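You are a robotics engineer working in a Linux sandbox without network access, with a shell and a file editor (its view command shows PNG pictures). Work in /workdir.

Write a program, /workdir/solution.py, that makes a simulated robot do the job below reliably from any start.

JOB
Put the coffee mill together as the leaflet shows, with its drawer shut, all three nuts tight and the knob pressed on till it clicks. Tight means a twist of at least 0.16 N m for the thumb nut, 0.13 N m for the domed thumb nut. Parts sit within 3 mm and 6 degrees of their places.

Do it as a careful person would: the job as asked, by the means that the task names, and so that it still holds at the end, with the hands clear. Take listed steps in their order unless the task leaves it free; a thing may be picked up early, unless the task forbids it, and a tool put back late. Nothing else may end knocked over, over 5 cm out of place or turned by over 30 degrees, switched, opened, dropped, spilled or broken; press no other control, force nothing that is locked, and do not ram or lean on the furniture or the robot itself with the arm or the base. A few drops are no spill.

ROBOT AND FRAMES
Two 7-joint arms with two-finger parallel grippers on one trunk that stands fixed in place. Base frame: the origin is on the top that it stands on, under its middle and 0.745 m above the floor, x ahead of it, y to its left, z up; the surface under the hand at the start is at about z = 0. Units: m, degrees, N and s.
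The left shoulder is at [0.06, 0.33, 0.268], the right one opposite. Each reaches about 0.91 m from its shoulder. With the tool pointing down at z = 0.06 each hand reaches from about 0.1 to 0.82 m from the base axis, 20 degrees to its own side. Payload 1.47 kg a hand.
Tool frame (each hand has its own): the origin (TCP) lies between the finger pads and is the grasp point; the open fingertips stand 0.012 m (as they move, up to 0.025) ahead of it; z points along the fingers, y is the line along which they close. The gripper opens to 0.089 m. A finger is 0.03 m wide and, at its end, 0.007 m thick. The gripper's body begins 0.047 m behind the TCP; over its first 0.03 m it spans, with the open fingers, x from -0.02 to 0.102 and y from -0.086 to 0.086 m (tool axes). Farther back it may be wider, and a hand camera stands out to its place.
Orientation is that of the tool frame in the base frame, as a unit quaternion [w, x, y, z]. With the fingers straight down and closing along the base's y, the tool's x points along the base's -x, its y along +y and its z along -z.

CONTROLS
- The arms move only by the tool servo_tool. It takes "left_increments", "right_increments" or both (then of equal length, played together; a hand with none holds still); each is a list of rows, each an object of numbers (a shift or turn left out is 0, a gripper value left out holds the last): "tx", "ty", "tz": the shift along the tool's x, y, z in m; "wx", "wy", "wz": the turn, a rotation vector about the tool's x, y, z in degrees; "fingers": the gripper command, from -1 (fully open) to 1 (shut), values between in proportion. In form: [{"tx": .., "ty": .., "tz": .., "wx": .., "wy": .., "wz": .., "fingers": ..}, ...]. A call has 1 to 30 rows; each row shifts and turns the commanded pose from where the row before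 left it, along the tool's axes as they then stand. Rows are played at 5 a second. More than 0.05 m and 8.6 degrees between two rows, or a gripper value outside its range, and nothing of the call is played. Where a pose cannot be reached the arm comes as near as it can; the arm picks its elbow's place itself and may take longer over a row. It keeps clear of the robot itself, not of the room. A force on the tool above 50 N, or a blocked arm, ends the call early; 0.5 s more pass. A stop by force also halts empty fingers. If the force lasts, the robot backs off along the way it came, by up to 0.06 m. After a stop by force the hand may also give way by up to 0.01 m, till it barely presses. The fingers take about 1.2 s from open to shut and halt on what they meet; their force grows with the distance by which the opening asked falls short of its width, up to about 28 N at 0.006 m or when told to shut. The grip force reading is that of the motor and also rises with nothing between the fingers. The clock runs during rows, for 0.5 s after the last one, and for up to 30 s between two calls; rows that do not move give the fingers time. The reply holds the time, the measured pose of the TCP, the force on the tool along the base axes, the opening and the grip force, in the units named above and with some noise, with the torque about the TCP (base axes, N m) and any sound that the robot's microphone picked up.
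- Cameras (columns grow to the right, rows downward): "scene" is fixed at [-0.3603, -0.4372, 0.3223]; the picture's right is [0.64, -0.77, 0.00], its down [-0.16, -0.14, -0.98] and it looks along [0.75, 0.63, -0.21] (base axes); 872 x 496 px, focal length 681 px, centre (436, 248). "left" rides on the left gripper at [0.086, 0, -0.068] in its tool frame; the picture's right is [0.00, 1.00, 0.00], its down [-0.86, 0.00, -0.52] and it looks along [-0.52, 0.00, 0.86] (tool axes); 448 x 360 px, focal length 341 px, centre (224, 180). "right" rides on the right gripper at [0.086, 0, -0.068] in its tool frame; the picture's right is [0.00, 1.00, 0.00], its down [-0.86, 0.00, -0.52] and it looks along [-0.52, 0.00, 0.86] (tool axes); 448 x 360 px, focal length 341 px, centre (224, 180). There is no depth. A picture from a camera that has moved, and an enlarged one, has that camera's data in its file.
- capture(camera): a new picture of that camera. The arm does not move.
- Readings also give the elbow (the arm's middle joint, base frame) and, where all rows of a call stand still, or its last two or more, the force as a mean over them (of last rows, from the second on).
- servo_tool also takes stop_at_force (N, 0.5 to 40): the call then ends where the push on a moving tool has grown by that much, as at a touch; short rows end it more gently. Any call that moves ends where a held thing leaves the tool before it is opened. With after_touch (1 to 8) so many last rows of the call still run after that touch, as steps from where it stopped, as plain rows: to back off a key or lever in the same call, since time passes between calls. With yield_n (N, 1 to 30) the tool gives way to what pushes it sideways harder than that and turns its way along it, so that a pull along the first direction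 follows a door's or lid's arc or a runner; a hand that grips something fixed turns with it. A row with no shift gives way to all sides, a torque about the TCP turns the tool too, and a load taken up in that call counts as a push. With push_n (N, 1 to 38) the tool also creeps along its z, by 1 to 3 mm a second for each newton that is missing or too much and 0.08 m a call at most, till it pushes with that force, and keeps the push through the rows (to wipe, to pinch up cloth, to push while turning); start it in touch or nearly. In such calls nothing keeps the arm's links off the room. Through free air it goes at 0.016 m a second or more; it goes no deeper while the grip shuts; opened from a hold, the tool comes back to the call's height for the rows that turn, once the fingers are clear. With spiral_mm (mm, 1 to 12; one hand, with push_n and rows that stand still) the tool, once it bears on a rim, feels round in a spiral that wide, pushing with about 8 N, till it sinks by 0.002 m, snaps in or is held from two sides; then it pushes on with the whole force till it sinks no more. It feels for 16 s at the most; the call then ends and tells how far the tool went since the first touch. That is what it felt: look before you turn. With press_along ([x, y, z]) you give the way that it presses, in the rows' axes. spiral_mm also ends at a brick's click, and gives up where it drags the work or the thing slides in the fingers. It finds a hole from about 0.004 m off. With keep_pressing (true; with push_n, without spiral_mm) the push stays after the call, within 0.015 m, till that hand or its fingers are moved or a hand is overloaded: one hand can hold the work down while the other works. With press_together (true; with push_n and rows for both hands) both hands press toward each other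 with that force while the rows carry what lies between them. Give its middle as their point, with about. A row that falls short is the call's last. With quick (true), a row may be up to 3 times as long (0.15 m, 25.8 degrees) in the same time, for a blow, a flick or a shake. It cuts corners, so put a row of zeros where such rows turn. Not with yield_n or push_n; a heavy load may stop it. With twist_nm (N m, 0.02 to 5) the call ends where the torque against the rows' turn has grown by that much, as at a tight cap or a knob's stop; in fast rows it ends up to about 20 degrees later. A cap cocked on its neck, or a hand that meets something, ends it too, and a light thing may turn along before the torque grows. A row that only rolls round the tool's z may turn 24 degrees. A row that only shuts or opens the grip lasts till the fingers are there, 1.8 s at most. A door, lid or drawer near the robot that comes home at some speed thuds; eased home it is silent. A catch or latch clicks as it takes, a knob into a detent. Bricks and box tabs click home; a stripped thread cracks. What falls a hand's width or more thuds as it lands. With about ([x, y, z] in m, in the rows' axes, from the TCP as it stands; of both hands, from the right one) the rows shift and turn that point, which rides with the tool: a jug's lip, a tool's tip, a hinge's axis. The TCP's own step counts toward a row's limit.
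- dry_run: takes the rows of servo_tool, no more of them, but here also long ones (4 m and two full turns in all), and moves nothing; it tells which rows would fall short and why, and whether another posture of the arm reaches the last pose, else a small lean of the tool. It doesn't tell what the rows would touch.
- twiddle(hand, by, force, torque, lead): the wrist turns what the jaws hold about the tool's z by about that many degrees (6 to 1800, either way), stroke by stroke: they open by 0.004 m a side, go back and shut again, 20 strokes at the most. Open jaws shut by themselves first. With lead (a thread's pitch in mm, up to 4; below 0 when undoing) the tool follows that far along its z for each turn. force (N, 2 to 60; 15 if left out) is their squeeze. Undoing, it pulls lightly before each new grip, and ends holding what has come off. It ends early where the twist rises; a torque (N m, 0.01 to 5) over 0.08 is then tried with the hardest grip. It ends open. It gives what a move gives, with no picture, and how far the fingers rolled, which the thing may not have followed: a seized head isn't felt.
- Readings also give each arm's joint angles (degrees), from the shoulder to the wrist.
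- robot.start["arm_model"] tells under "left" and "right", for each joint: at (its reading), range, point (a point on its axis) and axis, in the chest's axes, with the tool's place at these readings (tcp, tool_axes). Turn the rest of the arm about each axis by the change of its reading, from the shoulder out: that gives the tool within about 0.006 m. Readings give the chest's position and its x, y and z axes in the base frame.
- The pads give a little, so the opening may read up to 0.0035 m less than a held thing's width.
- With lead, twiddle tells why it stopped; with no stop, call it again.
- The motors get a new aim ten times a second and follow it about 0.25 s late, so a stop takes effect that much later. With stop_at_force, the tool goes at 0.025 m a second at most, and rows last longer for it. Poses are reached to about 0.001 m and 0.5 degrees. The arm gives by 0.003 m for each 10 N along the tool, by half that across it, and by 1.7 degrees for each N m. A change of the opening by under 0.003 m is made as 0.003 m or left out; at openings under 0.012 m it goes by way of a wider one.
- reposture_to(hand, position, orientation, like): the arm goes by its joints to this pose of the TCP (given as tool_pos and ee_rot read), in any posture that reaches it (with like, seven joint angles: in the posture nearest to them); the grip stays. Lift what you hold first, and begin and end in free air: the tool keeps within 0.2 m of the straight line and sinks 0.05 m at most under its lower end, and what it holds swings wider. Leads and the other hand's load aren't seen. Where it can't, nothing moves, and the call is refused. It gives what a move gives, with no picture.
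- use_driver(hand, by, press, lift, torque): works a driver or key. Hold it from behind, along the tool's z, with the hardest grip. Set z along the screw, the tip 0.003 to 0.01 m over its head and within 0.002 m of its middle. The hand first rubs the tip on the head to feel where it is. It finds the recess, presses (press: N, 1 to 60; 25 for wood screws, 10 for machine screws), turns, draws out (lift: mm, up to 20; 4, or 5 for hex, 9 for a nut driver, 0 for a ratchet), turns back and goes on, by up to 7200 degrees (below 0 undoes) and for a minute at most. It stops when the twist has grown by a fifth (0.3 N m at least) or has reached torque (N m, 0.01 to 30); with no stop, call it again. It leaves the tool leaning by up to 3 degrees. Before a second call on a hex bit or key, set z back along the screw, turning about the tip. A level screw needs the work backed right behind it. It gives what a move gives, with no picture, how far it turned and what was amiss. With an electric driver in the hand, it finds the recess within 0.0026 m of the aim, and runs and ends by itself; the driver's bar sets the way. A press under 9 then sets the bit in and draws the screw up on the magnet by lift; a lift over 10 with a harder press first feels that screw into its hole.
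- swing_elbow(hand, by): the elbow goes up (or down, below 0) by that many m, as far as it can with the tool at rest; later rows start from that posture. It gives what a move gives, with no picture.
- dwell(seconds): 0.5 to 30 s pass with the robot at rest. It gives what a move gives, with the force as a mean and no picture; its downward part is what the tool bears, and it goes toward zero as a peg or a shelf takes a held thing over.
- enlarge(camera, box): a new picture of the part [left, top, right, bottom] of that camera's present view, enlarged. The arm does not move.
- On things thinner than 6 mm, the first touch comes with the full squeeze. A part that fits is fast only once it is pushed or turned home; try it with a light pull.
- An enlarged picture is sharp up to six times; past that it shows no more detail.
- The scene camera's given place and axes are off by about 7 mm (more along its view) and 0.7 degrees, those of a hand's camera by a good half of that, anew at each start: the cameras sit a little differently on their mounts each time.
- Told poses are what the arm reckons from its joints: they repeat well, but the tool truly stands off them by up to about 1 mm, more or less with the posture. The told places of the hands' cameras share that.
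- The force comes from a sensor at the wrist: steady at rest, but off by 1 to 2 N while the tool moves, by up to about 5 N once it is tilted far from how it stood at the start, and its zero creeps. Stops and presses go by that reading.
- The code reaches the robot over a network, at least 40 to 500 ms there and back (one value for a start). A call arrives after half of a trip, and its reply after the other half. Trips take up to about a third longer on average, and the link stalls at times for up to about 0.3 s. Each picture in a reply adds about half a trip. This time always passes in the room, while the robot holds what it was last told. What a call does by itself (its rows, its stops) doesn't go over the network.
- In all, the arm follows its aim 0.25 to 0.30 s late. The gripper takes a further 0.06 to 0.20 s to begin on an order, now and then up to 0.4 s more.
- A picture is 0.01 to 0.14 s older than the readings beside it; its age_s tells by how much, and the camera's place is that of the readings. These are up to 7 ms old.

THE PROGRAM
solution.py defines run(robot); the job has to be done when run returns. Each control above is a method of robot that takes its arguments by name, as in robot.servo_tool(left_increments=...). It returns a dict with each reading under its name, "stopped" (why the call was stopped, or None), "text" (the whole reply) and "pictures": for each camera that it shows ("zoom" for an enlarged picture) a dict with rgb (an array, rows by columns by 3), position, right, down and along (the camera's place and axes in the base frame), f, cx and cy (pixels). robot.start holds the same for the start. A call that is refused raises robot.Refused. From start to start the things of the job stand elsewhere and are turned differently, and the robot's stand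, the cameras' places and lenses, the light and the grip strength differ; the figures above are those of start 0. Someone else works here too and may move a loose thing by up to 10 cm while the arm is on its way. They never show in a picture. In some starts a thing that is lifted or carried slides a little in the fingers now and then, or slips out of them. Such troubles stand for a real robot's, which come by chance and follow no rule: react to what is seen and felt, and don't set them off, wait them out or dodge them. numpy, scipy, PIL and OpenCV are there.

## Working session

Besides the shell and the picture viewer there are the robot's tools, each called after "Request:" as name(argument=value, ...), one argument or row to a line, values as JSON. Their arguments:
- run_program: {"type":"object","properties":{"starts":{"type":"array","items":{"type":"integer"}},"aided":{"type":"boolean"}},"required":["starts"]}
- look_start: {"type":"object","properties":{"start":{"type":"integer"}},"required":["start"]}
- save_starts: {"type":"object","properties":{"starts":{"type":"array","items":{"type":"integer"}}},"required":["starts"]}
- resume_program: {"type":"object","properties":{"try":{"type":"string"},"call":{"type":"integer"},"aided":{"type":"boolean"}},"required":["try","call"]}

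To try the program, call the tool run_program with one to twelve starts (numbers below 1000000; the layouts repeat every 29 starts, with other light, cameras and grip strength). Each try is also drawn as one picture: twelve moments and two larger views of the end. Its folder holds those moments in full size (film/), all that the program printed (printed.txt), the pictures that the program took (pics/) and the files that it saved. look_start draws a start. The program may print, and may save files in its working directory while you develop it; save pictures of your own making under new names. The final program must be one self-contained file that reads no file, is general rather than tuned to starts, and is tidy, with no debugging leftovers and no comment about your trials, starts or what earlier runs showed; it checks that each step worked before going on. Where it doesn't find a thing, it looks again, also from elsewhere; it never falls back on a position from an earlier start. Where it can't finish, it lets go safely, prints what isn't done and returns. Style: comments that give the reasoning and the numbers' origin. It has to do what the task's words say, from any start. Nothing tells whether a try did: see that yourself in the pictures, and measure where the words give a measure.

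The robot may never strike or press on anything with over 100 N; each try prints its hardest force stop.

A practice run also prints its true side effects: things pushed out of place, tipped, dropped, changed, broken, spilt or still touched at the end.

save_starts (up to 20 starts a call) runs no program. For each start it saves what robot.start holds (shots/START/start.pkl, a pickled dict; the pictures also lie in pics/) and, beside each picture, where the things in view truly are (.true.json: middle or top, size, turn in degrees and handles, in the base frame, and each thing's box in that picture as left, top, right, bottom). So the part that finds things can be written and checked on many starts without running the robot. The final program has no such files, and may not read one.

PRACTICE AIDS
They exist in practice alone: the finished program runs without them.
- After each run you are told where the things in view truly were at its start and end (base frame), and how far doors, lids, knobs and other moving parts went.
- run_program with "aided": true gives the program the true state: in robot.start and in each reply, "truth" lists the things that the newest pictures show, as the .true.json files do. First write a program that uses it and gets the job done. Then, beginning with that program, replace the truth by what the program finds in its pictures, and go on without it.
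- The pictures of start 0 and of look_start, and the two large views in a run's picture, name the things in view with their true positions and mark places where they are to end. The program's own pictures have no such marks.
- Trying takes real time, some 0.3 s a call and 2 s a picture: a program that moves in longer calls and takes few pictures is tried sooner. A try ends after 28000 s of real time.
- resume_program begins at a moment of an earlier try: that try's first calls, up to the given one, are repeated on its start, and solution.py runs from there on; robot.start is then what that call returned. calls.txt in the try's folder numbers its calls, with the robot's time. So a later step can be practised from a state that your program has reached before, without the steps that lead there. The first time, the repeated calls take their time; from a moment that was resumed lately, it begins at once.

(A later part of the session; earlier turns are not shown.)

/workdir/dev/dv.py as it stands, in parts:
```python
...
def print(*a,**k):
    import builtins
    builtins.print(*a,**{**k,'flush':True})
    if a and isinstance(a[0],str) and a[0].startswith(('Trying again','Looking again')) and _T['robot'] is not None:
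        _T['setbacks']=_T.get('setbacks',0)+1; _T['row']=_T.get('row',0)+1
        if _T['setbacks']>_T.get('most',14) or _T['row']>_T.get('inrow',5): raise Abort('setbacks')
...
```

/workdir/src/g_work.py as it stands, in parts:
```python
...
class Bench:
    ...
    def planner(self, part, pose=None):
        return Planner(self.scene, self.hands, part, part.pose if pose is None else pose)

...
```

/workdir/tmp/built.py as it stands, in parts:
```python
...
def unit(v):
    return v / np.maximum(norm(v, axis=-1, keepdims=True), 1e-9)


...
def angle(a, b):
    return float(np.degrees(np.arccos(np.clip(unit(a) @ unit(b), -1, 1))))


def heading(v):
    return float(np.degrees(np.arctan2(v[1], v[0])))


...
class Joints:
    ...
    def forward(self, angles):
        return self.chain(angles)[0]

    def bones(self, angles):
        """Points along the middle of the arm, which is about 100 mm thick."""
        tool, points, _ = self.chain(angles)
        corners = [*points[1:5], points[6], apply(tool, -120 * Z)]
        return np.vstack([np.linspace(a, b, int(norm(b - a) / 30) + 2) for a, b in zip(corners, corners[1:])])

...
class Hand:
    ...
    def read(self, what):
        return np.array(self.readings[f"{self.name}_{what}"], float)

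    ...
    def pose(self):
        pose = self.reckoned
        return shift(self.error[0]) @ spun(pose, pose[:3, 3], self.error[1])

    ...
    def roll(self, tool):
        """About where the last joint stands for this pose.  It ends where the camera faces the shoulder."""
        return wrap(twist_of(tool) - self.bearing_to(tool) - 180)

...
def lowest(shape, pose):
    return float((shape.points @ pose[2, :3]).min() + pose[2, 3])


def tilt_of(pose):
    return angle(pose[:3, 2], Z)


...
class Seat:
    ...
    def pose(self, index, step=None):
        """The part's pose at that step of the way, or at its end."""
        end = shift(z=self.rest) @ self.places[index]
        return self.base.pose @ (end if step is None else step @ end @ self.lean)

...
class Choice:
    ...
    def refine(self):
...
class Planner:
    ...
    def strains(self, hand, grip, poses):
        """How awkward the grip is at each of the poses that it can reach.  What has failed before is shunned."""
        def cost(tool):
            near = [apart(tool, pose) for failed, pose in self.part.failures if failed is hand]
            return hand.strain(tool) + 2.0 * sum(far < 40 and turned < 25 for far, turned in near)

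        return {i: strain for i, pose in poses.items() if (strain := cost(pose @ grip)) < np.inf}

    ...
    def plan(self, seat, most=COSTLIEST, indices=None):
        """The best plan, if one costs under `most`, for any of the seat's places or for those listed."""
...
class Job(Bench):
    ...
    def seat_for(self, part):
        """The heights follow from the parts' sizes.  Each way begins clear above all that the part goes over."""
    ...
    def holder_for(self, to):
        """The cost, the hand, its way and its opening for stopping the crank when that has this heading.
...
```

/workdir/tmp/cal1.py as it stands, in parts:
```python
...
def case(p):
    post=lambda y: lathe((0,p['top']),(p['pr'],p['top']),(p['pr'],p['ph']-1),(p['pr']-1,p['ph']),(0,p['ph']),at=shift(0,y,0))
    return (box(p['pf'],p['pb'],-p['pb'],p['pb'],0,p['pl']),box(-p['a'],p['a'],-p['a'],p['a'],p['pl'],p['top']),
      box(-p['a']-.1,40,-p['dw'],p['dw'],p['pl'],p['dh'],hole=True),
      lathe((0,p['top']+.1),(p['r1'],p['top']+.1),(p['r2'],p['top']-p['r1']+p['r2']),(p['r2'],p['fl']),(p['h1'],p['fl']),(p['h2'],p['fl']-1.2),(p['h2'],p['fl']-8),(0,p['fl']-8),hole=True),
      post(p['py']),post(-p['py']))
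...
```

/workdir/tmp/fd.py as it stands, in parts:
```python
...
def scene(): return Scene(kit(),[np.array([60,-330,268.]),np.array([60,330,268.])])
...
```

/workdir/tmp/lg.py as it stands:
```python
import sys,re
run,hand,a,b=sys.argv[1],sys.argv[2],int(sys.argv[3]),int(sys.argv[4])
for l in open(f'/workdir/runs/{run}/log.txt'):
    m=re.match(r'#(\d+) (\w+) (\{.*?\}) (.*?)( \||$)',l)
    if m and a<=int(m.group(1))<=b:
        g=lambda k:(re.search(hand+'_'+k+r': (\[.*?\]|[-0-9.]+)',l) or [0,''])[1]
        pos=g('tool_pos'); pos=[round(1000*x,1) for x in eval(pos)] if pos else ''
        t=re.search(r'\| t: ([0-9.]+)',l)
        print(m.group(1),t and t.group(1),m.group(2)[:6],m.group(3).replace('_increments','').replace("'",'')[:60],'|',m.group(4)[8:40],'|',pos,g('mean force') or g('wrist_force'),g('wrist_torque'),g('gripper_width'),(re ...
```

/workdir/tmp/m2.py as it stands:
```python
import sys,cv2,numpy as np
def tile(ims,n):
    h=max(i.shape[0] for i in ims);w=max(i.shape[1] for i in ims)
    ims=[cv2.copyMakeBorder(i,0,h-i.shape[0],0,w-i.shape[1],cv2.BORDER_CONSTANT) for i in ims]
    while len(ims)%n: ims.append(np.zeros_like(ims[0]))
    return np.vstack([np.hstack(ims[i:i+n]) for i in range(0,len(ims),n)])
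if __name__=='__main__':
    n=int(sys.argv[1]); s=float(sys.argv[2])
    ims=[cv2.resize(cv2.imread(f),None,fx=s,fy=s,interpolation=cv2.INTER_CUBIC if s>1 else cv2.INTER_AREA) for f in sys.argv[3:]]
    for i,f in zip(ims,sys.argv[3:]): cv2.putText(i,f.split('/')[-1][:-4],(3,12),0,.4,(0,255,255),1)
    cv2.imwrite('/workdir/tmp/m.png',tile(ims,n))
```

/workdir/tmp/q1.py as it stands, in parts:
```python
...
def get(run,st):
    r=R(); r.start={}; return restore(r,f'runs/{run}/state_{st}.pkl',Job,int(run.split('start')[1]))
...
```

```bash
cd /workdir; sed -n 50,70p runs/031_start45/printed.txt | cut -c1-200; echo ...; sed -n 170,196p runs/031_start45/printed.txt | cut -c1-200; echo ...; sed -n 244,258p runs/031_start45/printed.txt | cut -c1-200; echo; echo == 36; sed -n 26,82p runs/031_start36/printed.txt | cut -c1-170; sed -n 174,200p runs/031_start36/printed.txt | cut -c1-170
```

```text
#275 fed True [ 0.6 -0.2  0.6] 
#289 case 0.84 [ 0.2  0.1 -0.1] -0.03 [v15]
#289 inspect spindle [0.7, 0.7] [-0.4 -0.1  0.5] 0.0 [('case', [325, -11, 71], -88.0), ('spindle', [332, -11, 109], 46.0)] [v16]
=== saved s1 at call 290  t=387.5 cpu=54
real 445 MB 413
#290 to seat burr ring 3.2 tilt 30 
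#290 plan burr ring right 3.2 tilt 30 grip [-0.4  0.  42.7] 14 
Trying again, as the right arm didn't get there (None).
#300 to seat burr ring 3.2 tilt 30 
#300 plan burr ring left 3.2 tilt 30 grip [-0.4  0.  42.7] 14 
#314 before pick 0.81 [0.8 0.4 0.5] 0.0 [v17]
#321 gripped False 45.1 46 [ 0.4 -0.3 -0.5] 
#322 in hand 0.91 [ 0.2  0.1 -0.1] [-0.2 -0.2  0.2] [v18]
Trying again, as the burr ring slipped out of the fingers.
#336 case 0.8 [0.3 0.5 0.3] 0.23 [v19]
#341 on mill burr ring [313.5  82.3 170.3] 0.09 [v20]
#346 on mill burr ring [390.3 -35.9 126.5] 0.16 [v21]
#350 on mill burr ring [364.9 -78.2 138.2] 0.11 [v22]
#354 on mill burr ring [345. -35.  74.] 0.0 [v23]
#361 candidate burr ring [312.  96.] (0, 0) 0.81 
#361 to seat burr ring 3.2 tilt 30 
...
#827 plan half lid right 0.8 tilt 12 grip [32.7 -0.  38.9] 14 
#839 before pick 0.83 [0.2 0.7 0.7] 12.8 [v85]
#847 gripped False 14.0 13.8 [ 0.6 -0.4  1.1] 
#848 in hand 0.78 [-0.5  0.1  0.7] [ 0.4 -0.5  0.4] [v86]
Trying again, as the half lid slipped out of the fingers.
#861 candidate half lid [472. -96.] (0, 0) 0.31 
#866 candidate half lid [472. -96.] (0, 40) 0.73 
#866 to seat half lid 1.2 tilt 0 
#866 plan half lid left 1.2 tilt 27 grip [32.7  0.  38.9] 14 
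#880 before pick 0.38 [-0.9  2.7  1.6] 10.6 [v87]
Trying again, as the half lid isn't where it was.
#892 candidate half lid [460. -64.] (0, 0) 0.75 
#892 to seat half lid 1.5 tilt 15 
#892 plan half lid right 1.5 tilt 15 grip [31.1  1.2 42.3] 14 
#901 before pick 0.77 [-0.  -0.1  0.7] 0.0 [v88]
#909 gripped False 13.6 13.8 [ 0.3 -0.1  0.5] 
#910 in hand 0.78 [-1.1  0.1 -0. ] [0.3 1.5 0.4] [v89]
#914 in hand 0.83 [ 0.2 -0.   0.2] [ 0.  -0.9  0.1] [v90]
#928 case 0.67 [0.9 0.  0.5] 0.05 [v91]
#928 base hopper 0.86 [-0.5 -0.1  0.1] -0.0 [-1.   0.1 80.4] [v92]
#928 base bridge bar 0.77 [-1.4 -0.3  0.1] -0.53 [ -2.    0.4 121.9] [v93]
#936 in hand 0.78 [-0.  -0.   0.3] [-0.1 -1.   0.4] [v94]
#941 in hand 0.8 [ 0.5 -0.  -0.4] [-0.  -0.4  0.5] [v95]
#942 fed False [-0.2 -0.7  0.5] 
#943 home [0.6 0.8 0.4] 0.15 [ 0.6 -1.4  2.8] 
#955 case 0.81 [-0.4  0.1  0.3] 0.0 [v96]
#955 inspect half lid [0.7, 0.69] [-0.8  0.4 -1.4] 1.9 [('case', [325, -11, 71], -88.0), ('lid', [361, -9, 129], -88.0), ('lid', [498, -289, 20], 97.0)] [v97]
...
#1169 case 0.83 [0.1 0.1 0.1] -0.01 [v126]
#1169 inspect crank [0.66, 0.66] [ 0.   0.  -0.5] 2.3 [('case', [325, -11, 71], -88.0), ('crank', [334, -49, 153], -88.0), ('knob', [226, -399, 14], 146.0), ('board', [350, -230, 9], -90.0)] [v127]
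=== saved s10 at call 1170  t=1856.7 cpu=220
real 2609 MB 439
#1170 to seat domed nut 3.6 tilt 15 
#1170 plan domed nut left 3.6 tilt 15 grip [-4.1  0.  29.3] 14 
#1172 refused [[ -23.6  -37.6   -0.7  133.    -0.6   84.7 -134.4]
 [  68.8   17.9    0.1   99.3   16.3   65.6 -104.4]] 
Trying again, as the left hand has no free way.
#1174 to seat domed nut 3.6 tilt 15 
#1174 plan domed nut left 3.6 tilt 15 grip [ 4.1  0.  29.3] 14 
#1183 before pick 0.84 [-0.3 -0.6  0.2] 0.0 [v128]
#1191 gripped False 22.0 21.2 [ 0.6  0.  -1.1] 
#1192 in hand 0.78 [0.1 0.1 0.4] [-0.2  0.8  0.1] [v129]
#1196 in hand 0.94 [-0.1 -0.   0.2] [-0.  -0.3  0. ] [v130]

== 36
#163 plan drawer left 0.6 tilt 14 grip [25.4  0.  27.1] 14 
#174 before pick 0.6 [-0.5  0.3 -0. ] 0.0 [v1]
#182 gripped False 56.0 56 [-0.2  0.6  0.4] 
#183 in hand 0.75 [-0.1 -0.1  0.1] [0.2 0.1 0.1] [v2]
#189 in hand 0.39 [-0.2  0.  -0.1] [ 0.  -1.1 -0.1] [v3]
#199 watched 0.56 [ 3.5 -1.5  4.7] [ 0.4 -1.7 -0.9] [v4]
#200 in hand 0.42 [-0.1  0.4  0.5] [-0.8  1.3  0.2] [v5]
#200 case 0.81 [-0.3 -0.6  0.1] 0.07 [v6]
#200 base case 0.92 [-0.   0.1  0. ] -0.0 [-0.   0.1  0. ] [v7]
#207 plinth [-0.  -0.5  1.6] [0.5 0.1 1. ] 
#212 slid [-7.8  0.1  0.2] [ 1.2 -0.3 -2.2] 
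#223 pushed right [-0.6 -1.6 -0.9] [-2.1 -1.4  0.5] 
#232 case 0.78 [-0.1 -0.3  0. ] 0.08 [v8]
#232 inspect drawer [0.79, 0.79] [-0.5  1.2 -0.2] 0.1 [('case', [340, 90, 71], -90.0), ('drawer', [318, 91, 32], -90.0)] [v9]
=== saved s0 at call 233  t=361.4 cpu=56
real 421 MB 411
#233 to seat spindle 0.0 tilt 0 
#233 plan spindle left 0.0 tilt 0 grip [-0.   0.  81.8] 14 
#243 before pick 0.68 [-0.5 -0.8  1.8] 0.0 [v10]
#251 gripped False 10.0 9.8 [-0.2  0.   0.1] 
#252 in hand 0.68 [-0.1 -0.1 -0.2] [-0.7  0.  -0.2] [v11]
#256 in hand 0.65 [-0.3 -0.1  0. ] [ 0.1  0.3 -0. ] [v12]
#268 watched 0.75 [-1.9  0.1  2.1] [-0.   0.1  0. ] [v13]
#269 in hand 0.67 [ 0.5 -0.2 -0.2] [-0.6  1.  -0.3] [v14]
#269 case 0.81 [-0.  -0.1 -0.2] -0.1 [v15]
#269 base case 0.81 [-0.  -0.1  0.1] -0.0 [-0.  -0.1  0.1] [v16]
#278 in hand 0.67 [ 0.   0.  -0.6] [ 0.   0.2 -0. ] [v17]
#279 fed True [ 0.5 -0.4 10.1] 
#281 in hand 0.65 [ 0.2  0.  -0.1] [-0.  -0.2 -0. ] [v18]
#286 felt round [1.2 0.  0. ] 0.0 [-0.4 -0.2  9.4] [-0.3 -0.1 -1.5] 
#288 in hand 0.62 [ 0.4  0.  -0.5] [-0.1 -0.6  0. ] [v19]
#293 felt round [-1.2  0.   0. ] 0.0 [ 0.3 -0.2 -0.2] [ 0.9 -0.2  0.1] 
#307 case 0.76 [0.6 1.5 0.4] -0.06 [v20]
#307 inspect spindle [0.6, 0.61] [-0.1  0.1  0.5] 0.0 [('case', [340, 90, 71], -90.0), ('spindle', [348, 90, 109], -3.0)] [v21]
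=== saved s1 at call 308  t=463.9 cpu=60
real 552 MB 411
#308 to seat burr ring 3.2 tilt 30 
#308 plan burr ring left 3.2 tilt 30 grip [-0.4  0.  42.7] 14 
#321 before pick 0.85 [-0.   0.4  1.4] 0.0 [v22]
#327 gripped False 45.5 46 [ 0.7 -1.6  0. ] 
#328 in hand 0.84 [-0.2  0.1  0.2] [ 0.  -0.1 -0. ] [v23]
#332 in hand 0.88 [-0.1  0.  -0.1] [-0.  -0.4  0. ] [v24]
#347 watched 0.91 [-0.6  1.   0.5] [-0.2  0.1  0.1] [v25]
#348 in hand 0.88 [ 0.5 -0.5 -0.9] [ 0.  -0.5  0.1] [v26]
#348 case 0.88 [-0.4 -1.4 -0.2] -0.02 [v27]
#348 base case 0.89 [-0.   0.   0.1] 0.0 [-0.   0.   0.1] [v28]
#356 in hand 0.84 [ 0.3 -0.  -0.1] [-0.   0.3  0.1] [v29]
#357 fed True [-0.1 -0.3 10.1] 
#359 in hand 0.7 [-0.6 -0.   0.2] [ 0.   1.3 -0.1] [v30]
Trying again, as the burr ring doesn't go on.
#360 to seat burr ring 1.4 tilt 30 
#373 watched 0.85 [ 3.2 -1.1  3.2] [-0.2  1.8  0.1] [v31]
#374 in hand 0.84 [-0.5  0.6  0.3] [ 0.   0.  -0.1] [v32]
#374 case 0.86 [-0.   0.1 -0.1] 0.14 [v33]
#374 base case 0.9 [-0.   0.2 -0.1] -0.0 [-0.   0.2 -0.1] [v34]
#383 in hand 0.88 [ 0.3  0.  -0.3] [-0.   0.2 -0. ] [v35]
#384 fed True [ 0.3  0.2 -0.4] 
#791 before pick 0.79 [0.3 0.3 0.7] 0.0 [v91]
#799 gripped False 14.0 13.8 [ 0.8 -0.8  0.7] 
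#800 in hand 0.78 [-0.2  0.   0.4] [0.3 0.3 0.4] [v92]
#804 in hand 0.83 [-0.5  0.   0.3] [-0.   0.1  0.1] [v93]
#819 watched 0.63 [ 0.4  0.2 -1.4] [-0.4  7.8  0.9] [v94]
#820 in hand 0.8 [-0.3  0.1  0.9] [-0.2 -6.5 -1.2] [v95]
#820 case 0.8 [-0.7  0.4 -0.2] 0.09 [v96]
#820 base hopper 0.85 [-0.  -0.   0.1] -0.0 [-0.1 -0.2 80. ] [v97]
#820 base bridge bar 0.75 [0.3 0.4 0.1] -0.09 [  0.3   0.6 121.5] [v98]
#832 in hand 0.77 [-0.1  0.   0.3] [-0.  -0.4 -0.3] [v99]
#833 fed True [1.1 0.1 6.2] 
#835 in hand 0.61 [-0.4  0.   0.6] [ 0.  -0.3 -0.3] [v100]
Trying again, as the half lid doesn't go on.
#836 to seat half lid 0.2 tilt 8 
#849 watched 0.68 [-1.8  1.   1.7] [  0.3 -17.3  -1. ] [v101]
#850 in hand 0.81 [-0.4 -0.1  1.1] [-0.6  1.8  0.3] [v102]
#850 case 0.71 [ 0.2 -0.3 -0.2] 0.0 [v103]
#850 base hopper 0.8 [ 0.1 -0.   0.3] 0.0 [ 0.1 -0.3 80.2] [v104]
#850 base bridge bar 0.73 [-0.8  0.2  0.3] -0.11 [ -0.5   0.9 121.7] [v105]
#862 in hand 0.79 [ 0.4  0.  -0.4] [ 0.  -0.8 -0.3] [v106]
#863 fed False [0.1 0.7 0.2] 
#864 home [ 0.3 -0.7  0.2] 0.35 [-0.1 -1.1  3.9] 
#876 case 0.85 [-0.7 -0.5  0.3] 0.01 [v107]
#876 inspect half lid [0.82, 0.83] [ 0.6 -1.3  0.1] 1.8 [('case', [340, 90, 71], -90.0), ('lid', [319, 88, 129], 90.0), ('lid', [574, -58, 14], 37.0)] [v108]
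=== saved s7 at call 877  t=1571.1 cpu=126
real 2324 MB 438
#877 to seat half lid 0.7 tilt 0 
```

```bash
cd /workdir; cat tmp/q1.py; cat dev/dv.py | head -150; grep -n -i "refus" runs/031_start45/calls.txt | cut -c1-300 | head; ls runs/031_start49 | head -30
```

```text
import sys; sys.path.insert(0,'dev')
from dv import *
import dv
class R:
    start={}; Refused=ValueError
def get(run,st):
    r=R(); r.start={}; return restore(r,f'runs/{run}/state_{st}.pkl',Job,int(run.split('start')[1]))
if __name__=='__main__':
    b=get('026_start4','s4'); w=b.scene.parts[9]; print(w.pose, tilt_of(w.pose)); print(b.spindle.pose)
    t=time.time(); p=best_plan(b.scene,b.hands,w,b.seat_for(w)); print(p and p.cost,time.time()-t)
    b=get('026_start5','s11'); k=b.knob; print(k.pose,tilt_of(k.pose),lowest(KNOB,k.pose))
    for t in b.scene.parts: print(t.name,t.middle,round(tilt_of(t.pose)))
    t=time.time(); p=best_plan(b.scene,b.hands,k,b.seat_for(k)); print(p and (p.cost,p.hand.name),time.time()-t)
    print([h.pose[:3,3] for h in b.hands], len(hull(30)))
"""dev helpers: loads src pieces into one namespace"""
import glob,pickle,sys,json,time,os
_ns=globals()
for _f in sorted(glob.glob('/workdir/src/*.py')):
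    exec(compile(open(_f).read(),_f,'exec'),_ns)
sys.path.insert(0,'/workdir/tmp')
from m2 import tile
np.set_printoptions(precision=2,suppress=True,linewidth=170)
def toolpose(s,h):
    q=s[h+'_ee_rot']; T=shift(np.array(s[h+'_tool_pos'])*1000); T[:3,:3]=Rotation.from_quat([*q[1:],q[0]]).as_matrix(); return T
def overlay(pic,items,k=2,flip=True,most=900,gain=1.0,crop=None):
    im=cv2.resize(np.clip(pic.rgb[:,:,::-1]*gain,0,255).astype(np.uint8),None,fx=k,fy=k,interpolation=cv2.INTER_CUBIC)
    for sh,po in items:
        _,px,_=outline(sh,po,pic,most)
        for u,v in px: 
            a,b=int(round((u+.5)*k-.5)),int(round((v+.5)*k-.5))
            im[b,a]=(0,255,0)
            if k>1.4: im[b,a-1]=(0,255,0)
    if crop is not None:
        c=pic.project(crop[0])*k; r=int(crop[1]*pic.scale(crop[0])*k)
        im=cv2.resize(cv2.getRectSubPix(im,(2*r,2*r),(float(c[0]),float(c[1]))),(crop[2],crop[2]),interpolation=cv2.INTER_AREA)
    return im[::-1,::-1].copy() if flip else im
def show(ims,n,f='/workdir/tmp/m.png'): cv2.imwrite(f,tile(list(ims),n))
def label(im,t):
    for i,l in enumerate(str(t).split('\n')): cv2.putText(im,l,(3,13+14*i),0,.42,(0,255,255),1)
    return im
from scipy.spatial import cKDTree
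def shapefit(make,P,groups,free=None,reaches=(3,2,1.2,.8,.6,.5,.4),mounts=None,slack=(10,10,10,20,20,20),cell=.5,most=700,verbose=True,psig=3):
    """groups: list of [pose, pictures, (slack)]; mounts: dict key->4x4 to be refined (pictures have .key)"""
    P=dict(P); free=list(P) if free is None else free; keys=list(mounts or {})
    ng=len(groups); n=len(free)+6*ng+6*len(keys)
    firsts=[g[0].copy() for g in groups]
    for reach in reaches:
        S=Shape(*make(P),cell=cell)
        L0=np.concatenate([p.lines() for p in make(P)])
        cnt=np.ceil(norm(L0[:,1]-L0[:,0],axis=1)/(2.5*cell)).astype(int); sh=np.concatenate([(np.arange(k)+.5)/k for k in cnt])[:,None]
        def dense(L): L=np.repeat(L,cnt,0); return L[:,0]+sh*(L[:,1]-L[:,0])
        D0=dense(L0); tree=cKDTree(D0); dD=[]
        for k in free:
            L1=np.concatenate([p.lines() for p in make({**P,k:P[k]+.001})]); dD.append((dense(L1)-D0)/.001)
        R,O,W=[],[],[]
        prior=np.zeros(n); pull=np.zeros(n); prior[:len(free)]=1/psig**2
        for gi,g in enumerate(groups):
            pose,pics=g[:2]; mid=apply(pose,S.middle); o=len(free)+6*gi
            prior[o:o+6]=1/np.array(g[2] if len(g)>2 else slack,float)**2
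            pull[o:o+6]=prior[o:o+6]*np.r_[apply(firsts[gi],S.middle)-mid,rotvec(firsts[gi]@inv(pose))]
            for p in pics:
                x,d,off,c=match(S,pose,p,reach,most)
                if not len(x): continue
                r=np.zeros((len(x),n)); idx=tree.query(apply(inv(pose),x))[1]
                for j in range(len(free)): r[:,j]=((dD[j][idx]@pose[:3,:3].T)*d).sum(1)
                r[:,o:o+6]=motion_rows(x,d,mid)
                if keys:
                    m=len(free)+6*ng+6*keys.index(p.key); A=p.pose[:3,:3]
                    r[:,m:m+6]=-motion_rows((x-p.eye)@A,d@A,np.zeros(3))
                R.append(r);O.append(off);W.append(c)
        prior[len(free)+6*ng:]=np.tile([1/25]*3+[1]*3,len(keys))
        R,O,W=map(np.concatenate,(R,O,W))
        st=solve(R,O,W/(2*reach)**2,np.diag(prior),pull,.4*reach)
        for j,k in enumerate(free): P[k]+=st[j]
        for gi,g in enumerate(groups):
            s=st[len(free)+6*gi:][:6]; g[0]=shift(s[:3])@spun(g[0],apply(g[0],S.middle),s[3:])
        for ki,k in enumerate(keys):
            s=st[len(free)+6*ng+6*ki:][:6]; mounts[k]=mounts[k]@shift(s[:3])@turn(s[3:])
        if keys:
            for g in groups:
                for p in g[1]: p.set_mount(mounts[p.key])
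    if verbose:
        print({k:round(float(v),2) for k,v in P.items()}); e=np.abs(O-R@st)
        print('median resid',np.median(e[W>.5]).round(3),'clear',W.mean().round(2))
        for g in groups: print(' pose',g[0][:3,3],rotvec(g[0]))
        for k in keys: print(' mount',k,mounts[k][:3,3],rotvec(mounts[k]))
    return P,Shape(*make(P),cell=cell)

def load(run,mounts=None):
    L=pickle.load(open(f'/workdir/runs/{run}/log.pkl','rb')); out=[]
    for e in L:
        t=dict(rgb=cv2.imdecode(e['rgb'],1),f=e['f'],cx=e['centre'][0]+.5,cy=e['centre'][1]+.5,position=e['told'][:3,3]/1000,right=e['told'][:3,0],down=e['told'][:3,1],along=e['told'][:3,2])
        p=Picture(t,e['tool'],(mounts or {}).get(e['hand'],np.eye(4)),fingers(e['tool'],e['opening'])); p.name,p.key,p.opening,p.c=e['name'],e['hand'],e['opening'],e.get('c'); out.append(p)
    return out
def truth(s):
    T={}
    for f in glob.glob(f'/workdir/shots/{s%29}/pics/*.true.json'):
        for t in json.load(open(f))['things']: T[t['name'],tuple(t['centre'])]=t
    return list(T.values())
RUNS=sorted(d.split('/')[-2] for d in glob.glob('/workdir/runs/009*/log.pkl')+glob.glob('/workdir/runs/010*/log.pkl'))
NAMES={'grounds drawer':DRAWER,'burr spindle':SPINDLE,'burr ring':RING,'copper hopper':HOPPER,'bridge bar':BRIDGE,'half lid':LID,'notched wheel':WHEEL,'mill crank':CRANK,'thumb nut':NUT,'crank knob':KNOB,'domed thumb nut':DOME}
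def tilt(T): return angle(T[:3,2],Z)
_T={'n':0,'robot':None}
def trace(*a,show=None):
    rb=_T['robot']; tag=''
    if show is not None and rb is not None:
        _T['n']+=1; tag=f"[v{_T['n']}]"
        ims=[overlay(p,show[1],1,most=350) for p in show[0]]; cv2.imwrite(f"v{_T['n']}.jpg",tile(ims,len(ims)))
    print(f"#{rb.n}" if rb else '',*[round(float(x),2) if isinstance(x,(float,np.floating)) else np.round(x,1) if isinstance(x,np.ndarray) else x for x in a],tag,flush=True)
class Abort(BaseException): pass
def print(*a,**k):
    import builtins
    builtins.print(*a,**{**k,'flush':True})
    if a and isinstance(a[0],str) and a[0].startswith(('Trying again','Looking again')) and _T['robot'] is not None:
        _T['setbacks']=_T.get('setbacks',0)+1; _T['row']=_T.get('row',0)+1
        if _T['setbacks']>_T.get('most',14) or _T['row']>_T.get('inrow',5): raise Abort('setbacks')
class Counted:
    def __init__(s,robot,n=0): s._r=robot; s.n=n; s.start=robot.start; s.Refused=robot.Refused; _T['robot']=s; s.last=s.truth=None
    def __getattr__(s,k):
        f=getattr(s._r,k)
        def g(**kw):
            if time.time()-_T['t0']>_T.get('limit',4500): raise Abort('real time')
            s.n+=1; a={x:(f'{len(y)} rows' if x.endswith('increments') else y) for x,y in kw.items()}
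            try: s.last=r=f(**kw)
            except s.Refused as e:
                open('log.txt','a').write(f'#{s.n} {k} {a} REFUSED {e}\n'); raise
            if r.get('truth'): s.truth={i:x for i,x in enumerate(r['truth'])}
            t=r.get('text',''); t=t[:t.find('truth')] if 'truth' in t else t
            open('log.txt','a').write(f'#{s.n} {k} {a} stopped={r.get("stopped")} | '+t.replace('\n',' | ')+'\n'); return r
        return g
def save(b,name):
    sc=b.scene; kind=lambda t:[k for k in('BOARD','HOLDER','BATTENS') if _ns[k] is t.shape][0]
    st=dict(done=[p.done for p in sc.parts],arm_model=_T['robot'].start['arm_model'],wide={k:_T['robot'].start['pictures'][k] for k in('left','right')},parts=[(p.pose,p.due) for p in sc.parts],case=sc.case.pose,leaflet=sc.leaflet.pose,boards=[(kind(t),t.pose) for t in sc.boards],bare=sc.bare,cloth=getattr(sc,'cloth',None),
      hands=[{k:(sc.parts.index(v) if k=='part' and v else v) for k,v in vars(h).items() if k not in('robot','readings','joints')} for h in b.hands],readings={k:v for k,v in b.hands[0].readings.items() if k!='pictures'})
    b.hands[0].servo([{}]); n=_T['robot'].n
    pickle.dump(st,open(f'state_{name}.pkl','wb')); print(f'=== saved {name} at call {n}  t={b.hands[0].readings["t"]} cpu={time.process_time():.0f}',flush=True)
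def restore(robot,path,cls,start):
    st=pickle.load(open(path,'rb')); s0=pickle.load(open(f'/workdir/shots/{start%29}/start.pkl','rb'))
    robot.start={**s0,**st['readings'],**{k:v for k,v in robot.start.items() if k!='pictures' and v is not None}}; robot.start['pictures']=st.get('wide') or s0['pictures']
    if 'arm_model' in st: robot.start['arm_model']=st['arm_model']
    b=cls(robot); sc=b.scene
    for p,d in zip(sc.parts,st.get('done',())): p.done=d
    for p,(T,f) in zip(sc.parts,st['parts']): p.pose,p.due=T,(None if f is False else f)
    sc.case.pose,sc.leaflet.pose,sc.bare=st['case'],st['leaflet'],st['bare']; sc.boards=[Thing(k,_ns[k],T) for k,T in st['boards']]
    if st.get('cloth') is not None: sc.cloth=st['cloth']
    for h,d in zip(b.hands,st['hands']):
        vars(h).update(d); h.part=sc.parts[d['part']] if d['part'] is not None else None
    return b
def report(b):
    for p in b.scene.parts: print(p.name,'MISSING' if p.pose is None else (p.middle.round().tolist(),round(tilt_of(p.pose))),end='; ')
    print([ (t.pose[:2,3].round().tolist(),t.shape is HOLDER) for t in b.scene.boards[1::2]],None if b.scene.leaflet.pose is None else b.scene.leaflet.pose[:2,3])
def runpic(f,mount=np.eye(4),opening=FULL_OPEN,wood=None):
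    j=json.load(open(f[:-4]+'.json')); j['rgb']=cv2.imread(f)[:,:,::-1].copy()
    p=Picture(j,None,mount,(),wood); p.tool=p.told@inv(CAMERA); p.blockers=fingers(p.tool,opening); p.file=f; return p
def runsurvey(run,state='found'):
    st=pickle.load(open(f'/workdir/runs/{run}/state_{state}.pkl','rb')); P=[]
    for h in st['hands']:
        P+=[runpic(f,h['mount'],wood=h['wood']) for f in sorted(glob.glob(f'/workdir/runs/{run}/pics/*_{h["name"]}.png'))[1:9]]
    return P,st
def logpics(run):
    """pictures of a run with call number, hand and opening, matched to log.txt"""
    d=glob.glob(f'/workdir/runs/{run}*')[0]; import re
    files=[f for f in sorted(glob.glob(d+'/pics/*.png'),key=lambda f:int(os.path.basename(f).split('_')[0])) if not os.path.basename(f).startswith('000')]
    ev=[]; op={'left':FULL_OPEN,'right':FULL_OPEN}
calls.txt
film
film.png
log.txt
pics
printed.txt
solution.py
state_found.pkl
state_s0.pkl
state_s1.pkl
state_s10.pkl
state_s11.pkl
state_s12.pkl
state_s2.pkl
state_s3.pkl
state_s4.pkl
state_s5.pkl
state_s6.pkl
state_s7.pkl
state_s8.pkl
state_s9.pkl
v1.jpg
v10.jpg
v100.jpg
v101.jpg
v102.jpg
v103.jpg
v104.jpg
v105.jpg
v106.jpg
```

```bash
cd /workdir/runs/031_start49; python3 ../../tmp/m2.py 2 1.0 v113.jpg v115.jpg v121.jpg v123.jpg; cd /workdir; python3 tmp/lg.py 031_start49 right 1046 1062 | cut -c1-200
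```

```text
1046 None enlarg {camera: left, box: [184, 142, 259, 202]} | None |     
1047 1793.4 repost {hand: left, position: [0.31972526481024144, 0.4498734231212 | None | [320.3, -449.5, 330.1] [-0.7, 0.3, -0.2] [-0.01, -0.12, -0.02] 0.0199 
1048 1794.8 servo_ {right: 1 rows} | None | [320.3, -449.5, 330.0] [-0.76, 0.21, -0.21] [-0.01, -0.12, -0.02] 0.0 
1049 1797.2 repost {hand: right, position: [0.2797145265827922, -0.130709516885 | None | [279.4, -130.4, 199.7] [-1.0, 0.4, 0.3] [-0.02, -0.15, -0.02] 0.0 
1050 None dry_ru {right: 1 rows} | None |     
1051 1798.9 servo_ {right: 4 rows} | None | [279.3, -131.5, 155.4] [-0.57, 0.31, -0.24] [0.01, -0.13, -0.02] 0.0 
1052 1802.5 servo_ {right: 14 rows, stop_at_force: 8.0} | None | [279.5, -130.9, 86.9] [-0.6, 0.2, 0.0] [0.01, -0.1, -0.02] 0.0 
1053 1805.1 servo_ {right: 9 rows, stop_at_force: 5.0} | None | [278.6, -131.2, 41.6] [-1.1, 0.5, -0.1] [-0.04, -0.17, -0.02] 0.0 
1054 1809.9 servo_ {right: 20 rows, stop_at_force: 8.0} | None | [299.3, -208.4, 41.7] [-0.7, 0.2, 0.1] [0.01, -0.1, -0.02] 0.0 
1055 1811.9 servo_ {right: 6 rows} | None | [299.3, -208.6, 86.7] [-1.14, 0.08, -0.2] [0.01, -0.14, -0.02] 0.0 
1056 1814.1 servo_ {right: 1 rows} | None | [299.3, -208.7, 86.5] [-1.05, 0.19, -0.34] [0.0, -0.17, -0.02] 0.0889 
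1057 None dry_ru {right: 1 rows} | None |     
1058 1816.6 servo_ {right: 7 rows} | None | [316.2, -271.6, 165.4] [-0.98, -0.04, 0.19] [-0.01, -0.12, -0.02] 0.0889 
1059 None enlarg {camera: right, box: [94, 79, 346, 281]} | None |     
1060 1819.2 repost {hand: right, position: [0.38231624662497915, -0.25855052895 | None | [382.7, -258.3, 150.2] [-0.9, 0.2, 0.0] [0.01, -0.14, 0.01] 0.0889 
1061 None enlarg {camera: right, box: [96, 80, 347, 282]} | None |     
1062 1823.0 repost {hand: right, position: [0.3671716692004388, -0.273914047899 | None | [366.8, -273.6, 294.7] [-0.8, 0.1, -0.2] [0.02, -0.12, -0.04] 0.0889 
```

View /workdir/tmp/m.png

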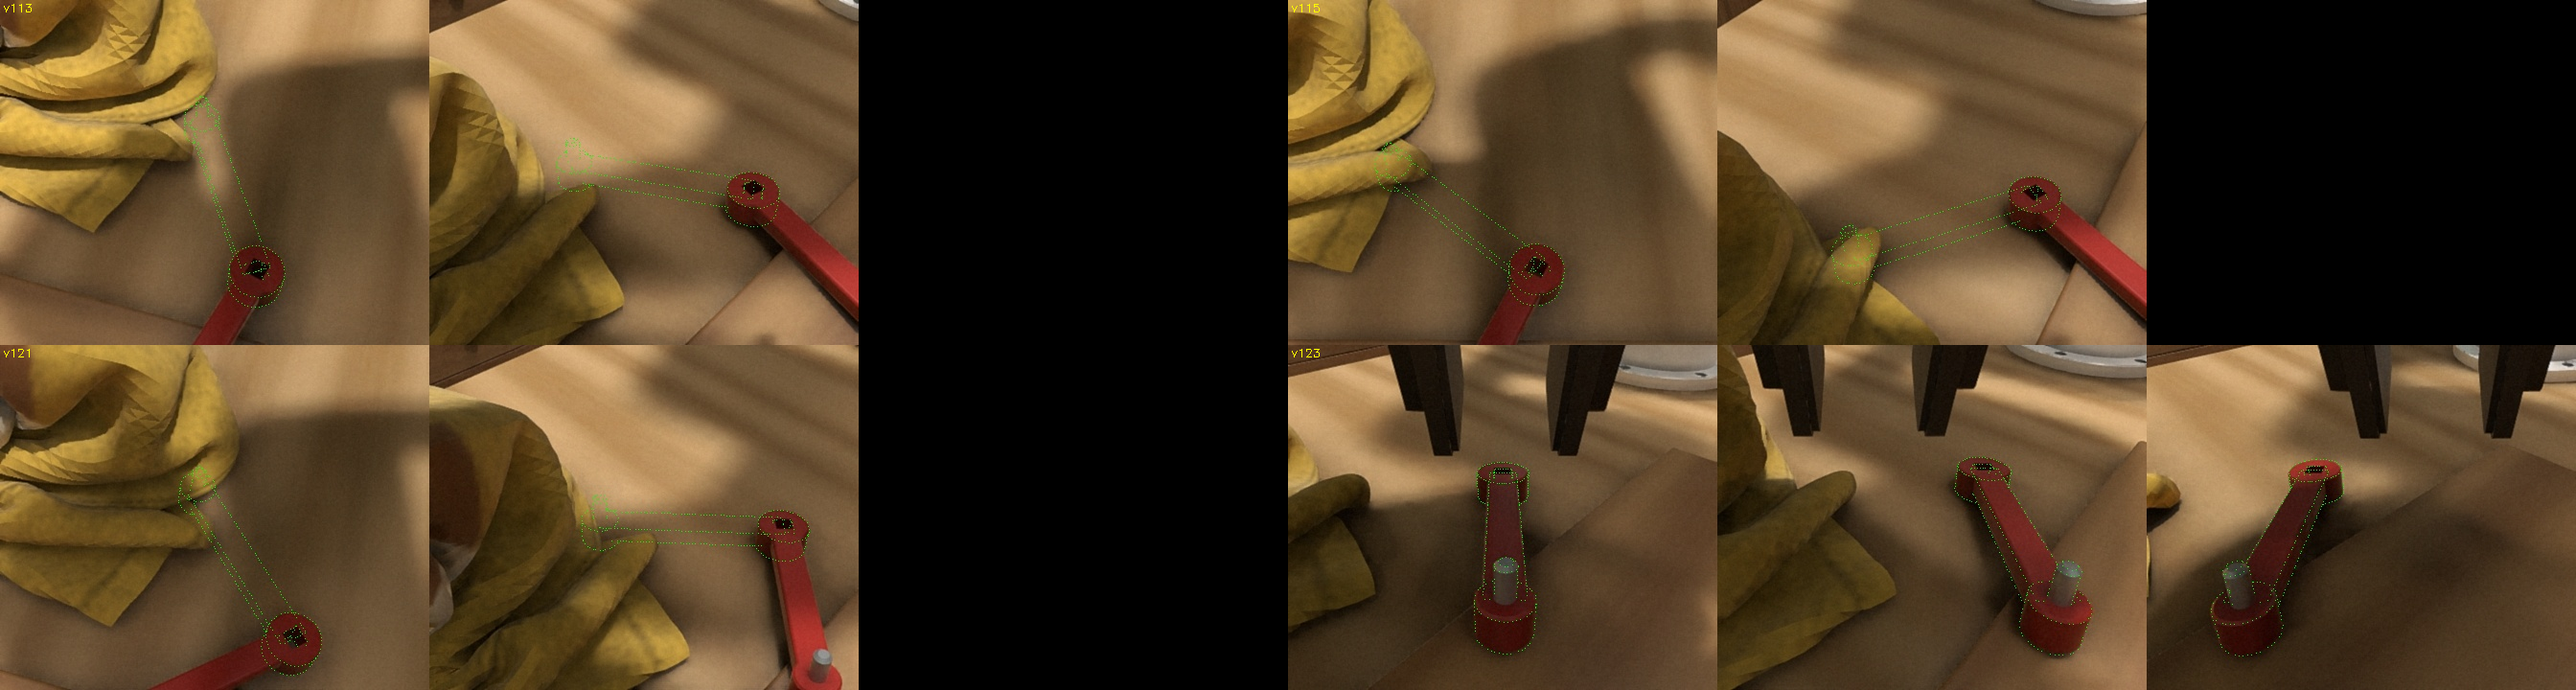

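```bash
cd /workdir; grep -h REFUSED runs/031_start*/log.txt | sed 's/.*REFUSED//' | cut -c1-250 | sort | uniq -c; cat > tmp/d49.py <<'EOF'
import sys; sys.path.insert(0,'tmp')
from q1 import *
b=get('031_start49','s9'); c=b.crank; print(c.pose.round(2),tilt_of(c.pose),lowest(CRANK,c.pose))
seat=b.seat_for(c); print(heading((inv(b.scene.case.pose)@seat.pose(0))[:,0]))
pl=b.planner(c); p=pl.plan(seat); print(p and (p.cost,p.hand.name))
print([b.holder_for(t)[0] for t in(-90,90)])
for hand,rough,oe,grips in pl.offers:
    st=pl.strains(hand,rough,{0:seat.pose(0)})
    ch=grips[0][3] if grips else None
    if ch and st:
        best=[]
        for cost,grip,w,ch in grips:
            while ch.ranking[0][2] is None and ch.ranking[0][0]<np.inf: ch.refine()
            best.append(cost+ch.ranking[0][0])
        print(hand.name,round(angle((c.pose@rough)[:3,2],-Z)),round(hand.roll(c.pose@rough)),st,round(min(best),1))
for t in b.scene.boards: print(t.pose[:3,3],heading(t.pose[:,0]))
print(b.scene.cloth if hasattr(b.scene,'cloth') else '')
EOF
python3 tmp/d49.py
```

```text
     13  it found no way there; nothing moved
[[   0.13   -0.99    0.    302.7 ]
 [   0.99    0.13   -0.08 -272.34]
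 [   0.08    0.01    1.      4.27]
 [   0.      0.      0.      1.  ]] 4.613790452297426 3.3823226619112887
-89.99999999999999
None
[2.1002231529349067, 2.111710794815454]
right 65 -63 {0: 5.42931601203592} inf
right 50 -71 {0: 2.141287748992235} inf
right 35 -83 {0: 0.5624265514989975} inf
right 20 -97 {0: 0.140588718249382} inf
right 5 -112 {0: 8.452231331676943e-07} inf
right 10 -125 {0: 0.1406629335111704} inf
right 25 -134 {0: 0.5625749820219882} inf
right 40 -140 {0: 1.2657369872534747} inf
right 55 -144 {0: 2.250148942509887} inf
right 70 -147 {0: 3.51581083619392} inf
right 70 33 {0: 3.5344460268609517} inf
right 55 36 {0: 2.3269282604071684} inf
right 40 40 {0: 1.4957609794637579} inf
right 25 46 {0: 1.0602267712262305} inf
right 10 55 {0: 0.9875320023955669} inf
right 5 68 {0: 1.2186067043752056} inf
right 20 83 {0: 1.7034202781332073} inf
right 35 97 {0: 2.4140237791377777} inf
right 50 109 {0: 4.215887309905726} inf
right 65 117 {0: 7.660208662992279} inf
left 5 -30 {0: 0.7093794709333185} inf
left 10 -33 {0: 1.23848257289355} inf
left 25 -37 {0: 2.002063033943053} inf
left 40 -41 {0: 2.973673621707629} inf
left 55 -45 {0: 4.147154666394853} inf
left 70 -47 {0: 5.5267892954037485} inf
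left 70 133 {0: 3.518469562088728} inf
left 55 135 {0: 2.2501489425098886} inf
left 40 139 {0: 1.265736987253476} inf
left 25 143 {0: 0.5625749820219885} inf
left 10 147 {0: 0.1406629335111704} inf
left 5 150 {0: 8.452231331676943e-07} inf
[ 350.93 -129.44    0.14] 0.015887960925383336
[ 350.93 -129.44    0.14] 0.015887960925383336
[350.26 311.59  -0.7 ] 0.06493318215645538
[350.26 311.59  -0.7 ] 0.06493318215645538
```

```bash
cd /workdir; grep -h -A1 "refused" runs/031_start*/printed.txt runs/030_start*/printed.txt | grep -v '^--' | cut -c1-120 | head -24; cat > tmp/drf.py <<'EOF'
import sys; sys.path.insert(0,'tmp')
from q1 import *
b=get('031_start45','s10'); h=b.hands[1]
a=np.array([-23.6,-37.6,-0.7,133.,-0.6,84.7,-134.4]); c=np.array([68.8,17.9,0.1,99.3,16.3,65.6,-104.4])
P=np.array([h.joints.forward(a+t*(c-a))[:3,3] for t in np.linspace(0,1,11)]); print(P.round())
u=unit(P[-1]-P[0]); print(norm(np.cross(P-P[0],u),axis=1).round())
o=b.hands[0]; print(o.pose[:3,3], o.read('joint angles'))
for t in np.linspace(0,1,11):
    B=h.joints.bones(a+t*(c-a)); print(t.round(1),[norm(B[:, :2] - axis, axis=1).min().round() for axis in (0, h.shoulder[:2] * [1, -1])], KDTree(o.joints.bones(o.read('joint angles'))).query(B)[0].min().round())
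EOF
python3 tmp/drf.py; python3 tmp/lg.py 031_start45 right 290 300 | cut -c1-200; grep -E "^#(29[5-9]|300) " runs/031_start45/log.txt | cut -c1-900 | tail -3
```

```text
#43 refused [[ -24.   -38.3   -0.6  133.5   -0.2   84.3 -134.3]
 [  78.6    1.1    0.   116.6    0.1   62.3  -71.5]] 
#44 refused [[ -24.   -38.3   -0.6  133.5   -0.2   84.3 -134.3]
 [  78.6    0.8    0.   115.8    0.1   63.4  -71.5]] 
#45 refused [[ -24.   -38.3   -0.6  133.5   -0.2   84.3 -134.3]
 [  78.6   -0.5    0.   111.4    0.1   69.1  -71.5]] 
#43 refused [[ -23.7  -37.9   -0.4  133.3   -0.4   84.5 -134.2]
 [  78.6    1.1    0.   116.5    0.1   62.3  -71.5]] 
#44 refused [[ -23.7  -37.9   -0.4  133.3   -0.4   84.5 -134.2]
 [  78.6    0.8    0.   115.8    0.1   63.4  -71.5]] 
#45 refused [[ -23.7  -37.9   -0.4  133.3   -0.4   84.5 -134.2]
 [  78.6   -0.5    0.   111.4    0.1   69.   -71.5]] 
#1172 refused [[ -23.6  -37.6   -0.7  133.    -0.6   84.7 -134.4]
 [  68.8   17.9    0.1   99.3   16.3   65.6 -104.4]] 
#43 refused [[ -23.5  -37.7   -1.   133.1   -0.4   84.6 -134.5]
 [  78.6    1.1    0.   116.6    0.1   62.3  -71.5]] 
#44 refused [[ -23.5  -37.7   -1.   133.1   -0.4   84.6 -134.5]
 [  78.6    0.7    0.   115.8    0.1   63.4  -71.5]] 
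#45 refused [[ -23.5  -37.7   -1.   133.1   -0.4   84.6 -134.5]
 [  78.6   -0.6    0.   111.4    0.1   69.1  -71.4]] 
#43 refused [[ -23.9  -37.9   -0.6  133.4   -0.1   84.5 -134.2]
 [  78.6    1.     0.   116.6    0.1   62.3  -71.5]] 
#44 refused [[ -23.9  -37.9   -0.6  133.4   -0.1   84.5 -134.2]
 [  78.6    0.7    0.   115.8    0.1   63.4  -71.5]] 
[[ 320.  450.  330.]
 [ 364.  406.  329.]
 [ 400.  352.  325.]
 [ 426.  289.  318.]
 [ 440.  218.  309.]
 [ 439.  142.  297.]
 [ 424.   64.  283.]
 [ 392.  -13.  266.]
 [ 345.  -84.  246.]
 [ 282. -148.  224.]
 [ 206. -200.  200.]]
[  0.  51.  96. 132. 159. 172. 170. 153. 118.  67.   0.]
[333.99 -38.81 216.37] [ 43.8 -12.7   2.8 132.2   0.6  60.4 -46. ]
0.0 [np.float64(278.0), np.float64(611.0)] 465.0
0.1 [np.float64(305.0), np.float64(639.0)] 457.0
0.2 [np.float64(323.0), np.float64(657.0)] 411.0
0.3 [np.float64(333.0), np.float64(659.0)] 357.0
0.4 [np.float64(335.0), np.float64(643.0)] 297.0
0.5 [np.float64(328.0), np.float64(611.0)] 231.0
0.6 [np.float64(312.0), np.float64(556.0)] 160.0
0.7 [np.float64(288.0), np.float64(482.0)] 88.0
0.8 [np.float64(257.0), np.float64(401.0)] 46.0
0.9 [np.float64(219.0), np.float64(314.0)] 8.0
1.0 [np.float64(175.0), np.float64(223.0)] 41.0
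290 387.5 servo_ {right: 1 rows} | None | [319.9, -449.9, 330.0] [0.41, -0.24, 0.21] [0.05, 0.09, 0.0] 0.0889 
291 408.7 servo_ {left: 3 rows} | None | [319.9, -449.9, 330.0] [0.51, -0.27, 0.18] [0.04, 0.07, 0.0] 0.0889 
292 411.0 repost {hand: left, position: [0.31972380445752785, 0.4498724133146 | None | [320.0, -449.8, 330.0] [0.6, -0.4, 0.1] [0.06, 0.08, 0.0] 0.0889 
293 413.8 repost {hand: right, position: [0.26743116607354833, 0.144497094018 | None | [266.5, 144.6, 200.4] [-0.2, -0.3, -0.6] [0.04, -0.06, 0.02] 0.0889 
294 None dry_ru {right: 1 rows} | None |     
295 415.4 servo_ {right: 4 rows} | None | [267.1, 143.9, 147.4] [-0.17, 0.08, -1.09] [0.02, -0.09, 0.02] 0.0889 
296 418.5 servo_ {right: 12 rows, stop_at_force: 8.0} | None | [266.1, 143.8, 91.8] [-0.2, -0.1, -0.8] [0.0, -0.09, 0.01] 0.0889 
297 420.0 servo_ {right: 1 rows} | None | [266.2, 143.8, 91.8] [-0.36, -0.13, -0.75] [0.01, -0.1, 0.02] 0.0598 
298 None enlarg {camera: right, box: [100, 49, 340, 242]} | None |     
299 421.2 servo_ {right: 4 rows} | None | [262.5, 174.6, 97.3] [-0.1, -0.4, -0.6] [0.05, -0.05, 0.03] 0.0598 
300 422.9 servo_ {right: 5 rows} | None | [262.6, 174.4, 97.5] [-0.11, -0.19, -0.59] [0.01, -0.06, 0.01] 0.0598 
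#298 enlarge {'camera': 'right', 'box': [100, 49, 340, 242]} stopped=None | 1.87 times; it has an f, cx and cy of its own
#299 servo_tool {'right_increments': '4 rows'} stopped=None | t: 421.2 | left_tool_pos: [0.32, 0.4492, 0.3303] | left_ee_rot: [0.0, -0.575, 0.818, -0.001] | left_wrist_force: [0.2, -0.1, 0.0] | left_wrist_torque: [0.02, 0.03, 0.0] | left_gripper_width: 0.0241 | left_gripper_force: 0.0 | left_joint angles: [-24.1, -37.8, -0.4, 133.1, -0.1, 84.7, -134.2] | left_elbow: [-0.0662, 0.2741, 0.5319] | right_tool_pos: [0.2625, 0.1746, 0.0973] | right_ee_rot: [0.258, -0.011, 0.966, 0.001] | right_wrist_force: [-0.1, -0.4, -0.6] | right_wrist_torque: [0.05, -0.05, 0.03] | right_gripper_width: 0.0598 | right_gripper_force: 0.0 | right_joint angles: [74.9, 21.0, 2.0, 116.3, -45.0, 44.4, -71.2] | right_elbow: [0.098, -0.181, 0.5227] | right hand out of reach, approached as far as the arm can: row 2 (row 2: the arm would meet the other arm; short by 0.019 m and 0.0 degrees) | right joints allow a turn 
#300 servo_tool {'right_increments': '5 rows'} stopped=None | t: 422.9 | left_tool_pos: [0.32, 0.4492, 0.3303] | left_ee_rot: [0.0, -0.575, 0.818, -0.001] | left_wrist_force: [0.1, -0.1, -0.1] | left_mean force: [0.18, -0.1, -0.09] | left_wrist_torque: [0.02, 0.02, 0.01] | left_gripper_width: 0.0241 | left_gripper_force: 0.0 | left_joint angles: [-24.1, -37.8, -0.4, 133.1, -0.1, 84.7, -134.2] | left_elbow: [-0.0662, 0.2741, 0.5319] | right_tool_pos: [0.2626, 0.1744, 0.0975] | right_ee_rot: [0.259, -0.011, 0.966, 0.001] | right_wrist_force: [-0.1, -0.2, -0.6] | right_mean force: [-0.11, -0.19, -0.59] | right_wrist_torque: [0.01, -0.06, 0.01] | right_gripper_width: 0.0598 | right_gripper_force: 0.0 | right_joint angles: [74.9, 20.9, 1.9, 116.4, -45.1, 44.3, -71.1] | right_elbow: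 [0.098, -0.181, 0.5227] | right joints allow a turn about the tool's z of: [270.0, -110.0] | chest position: [0.
```

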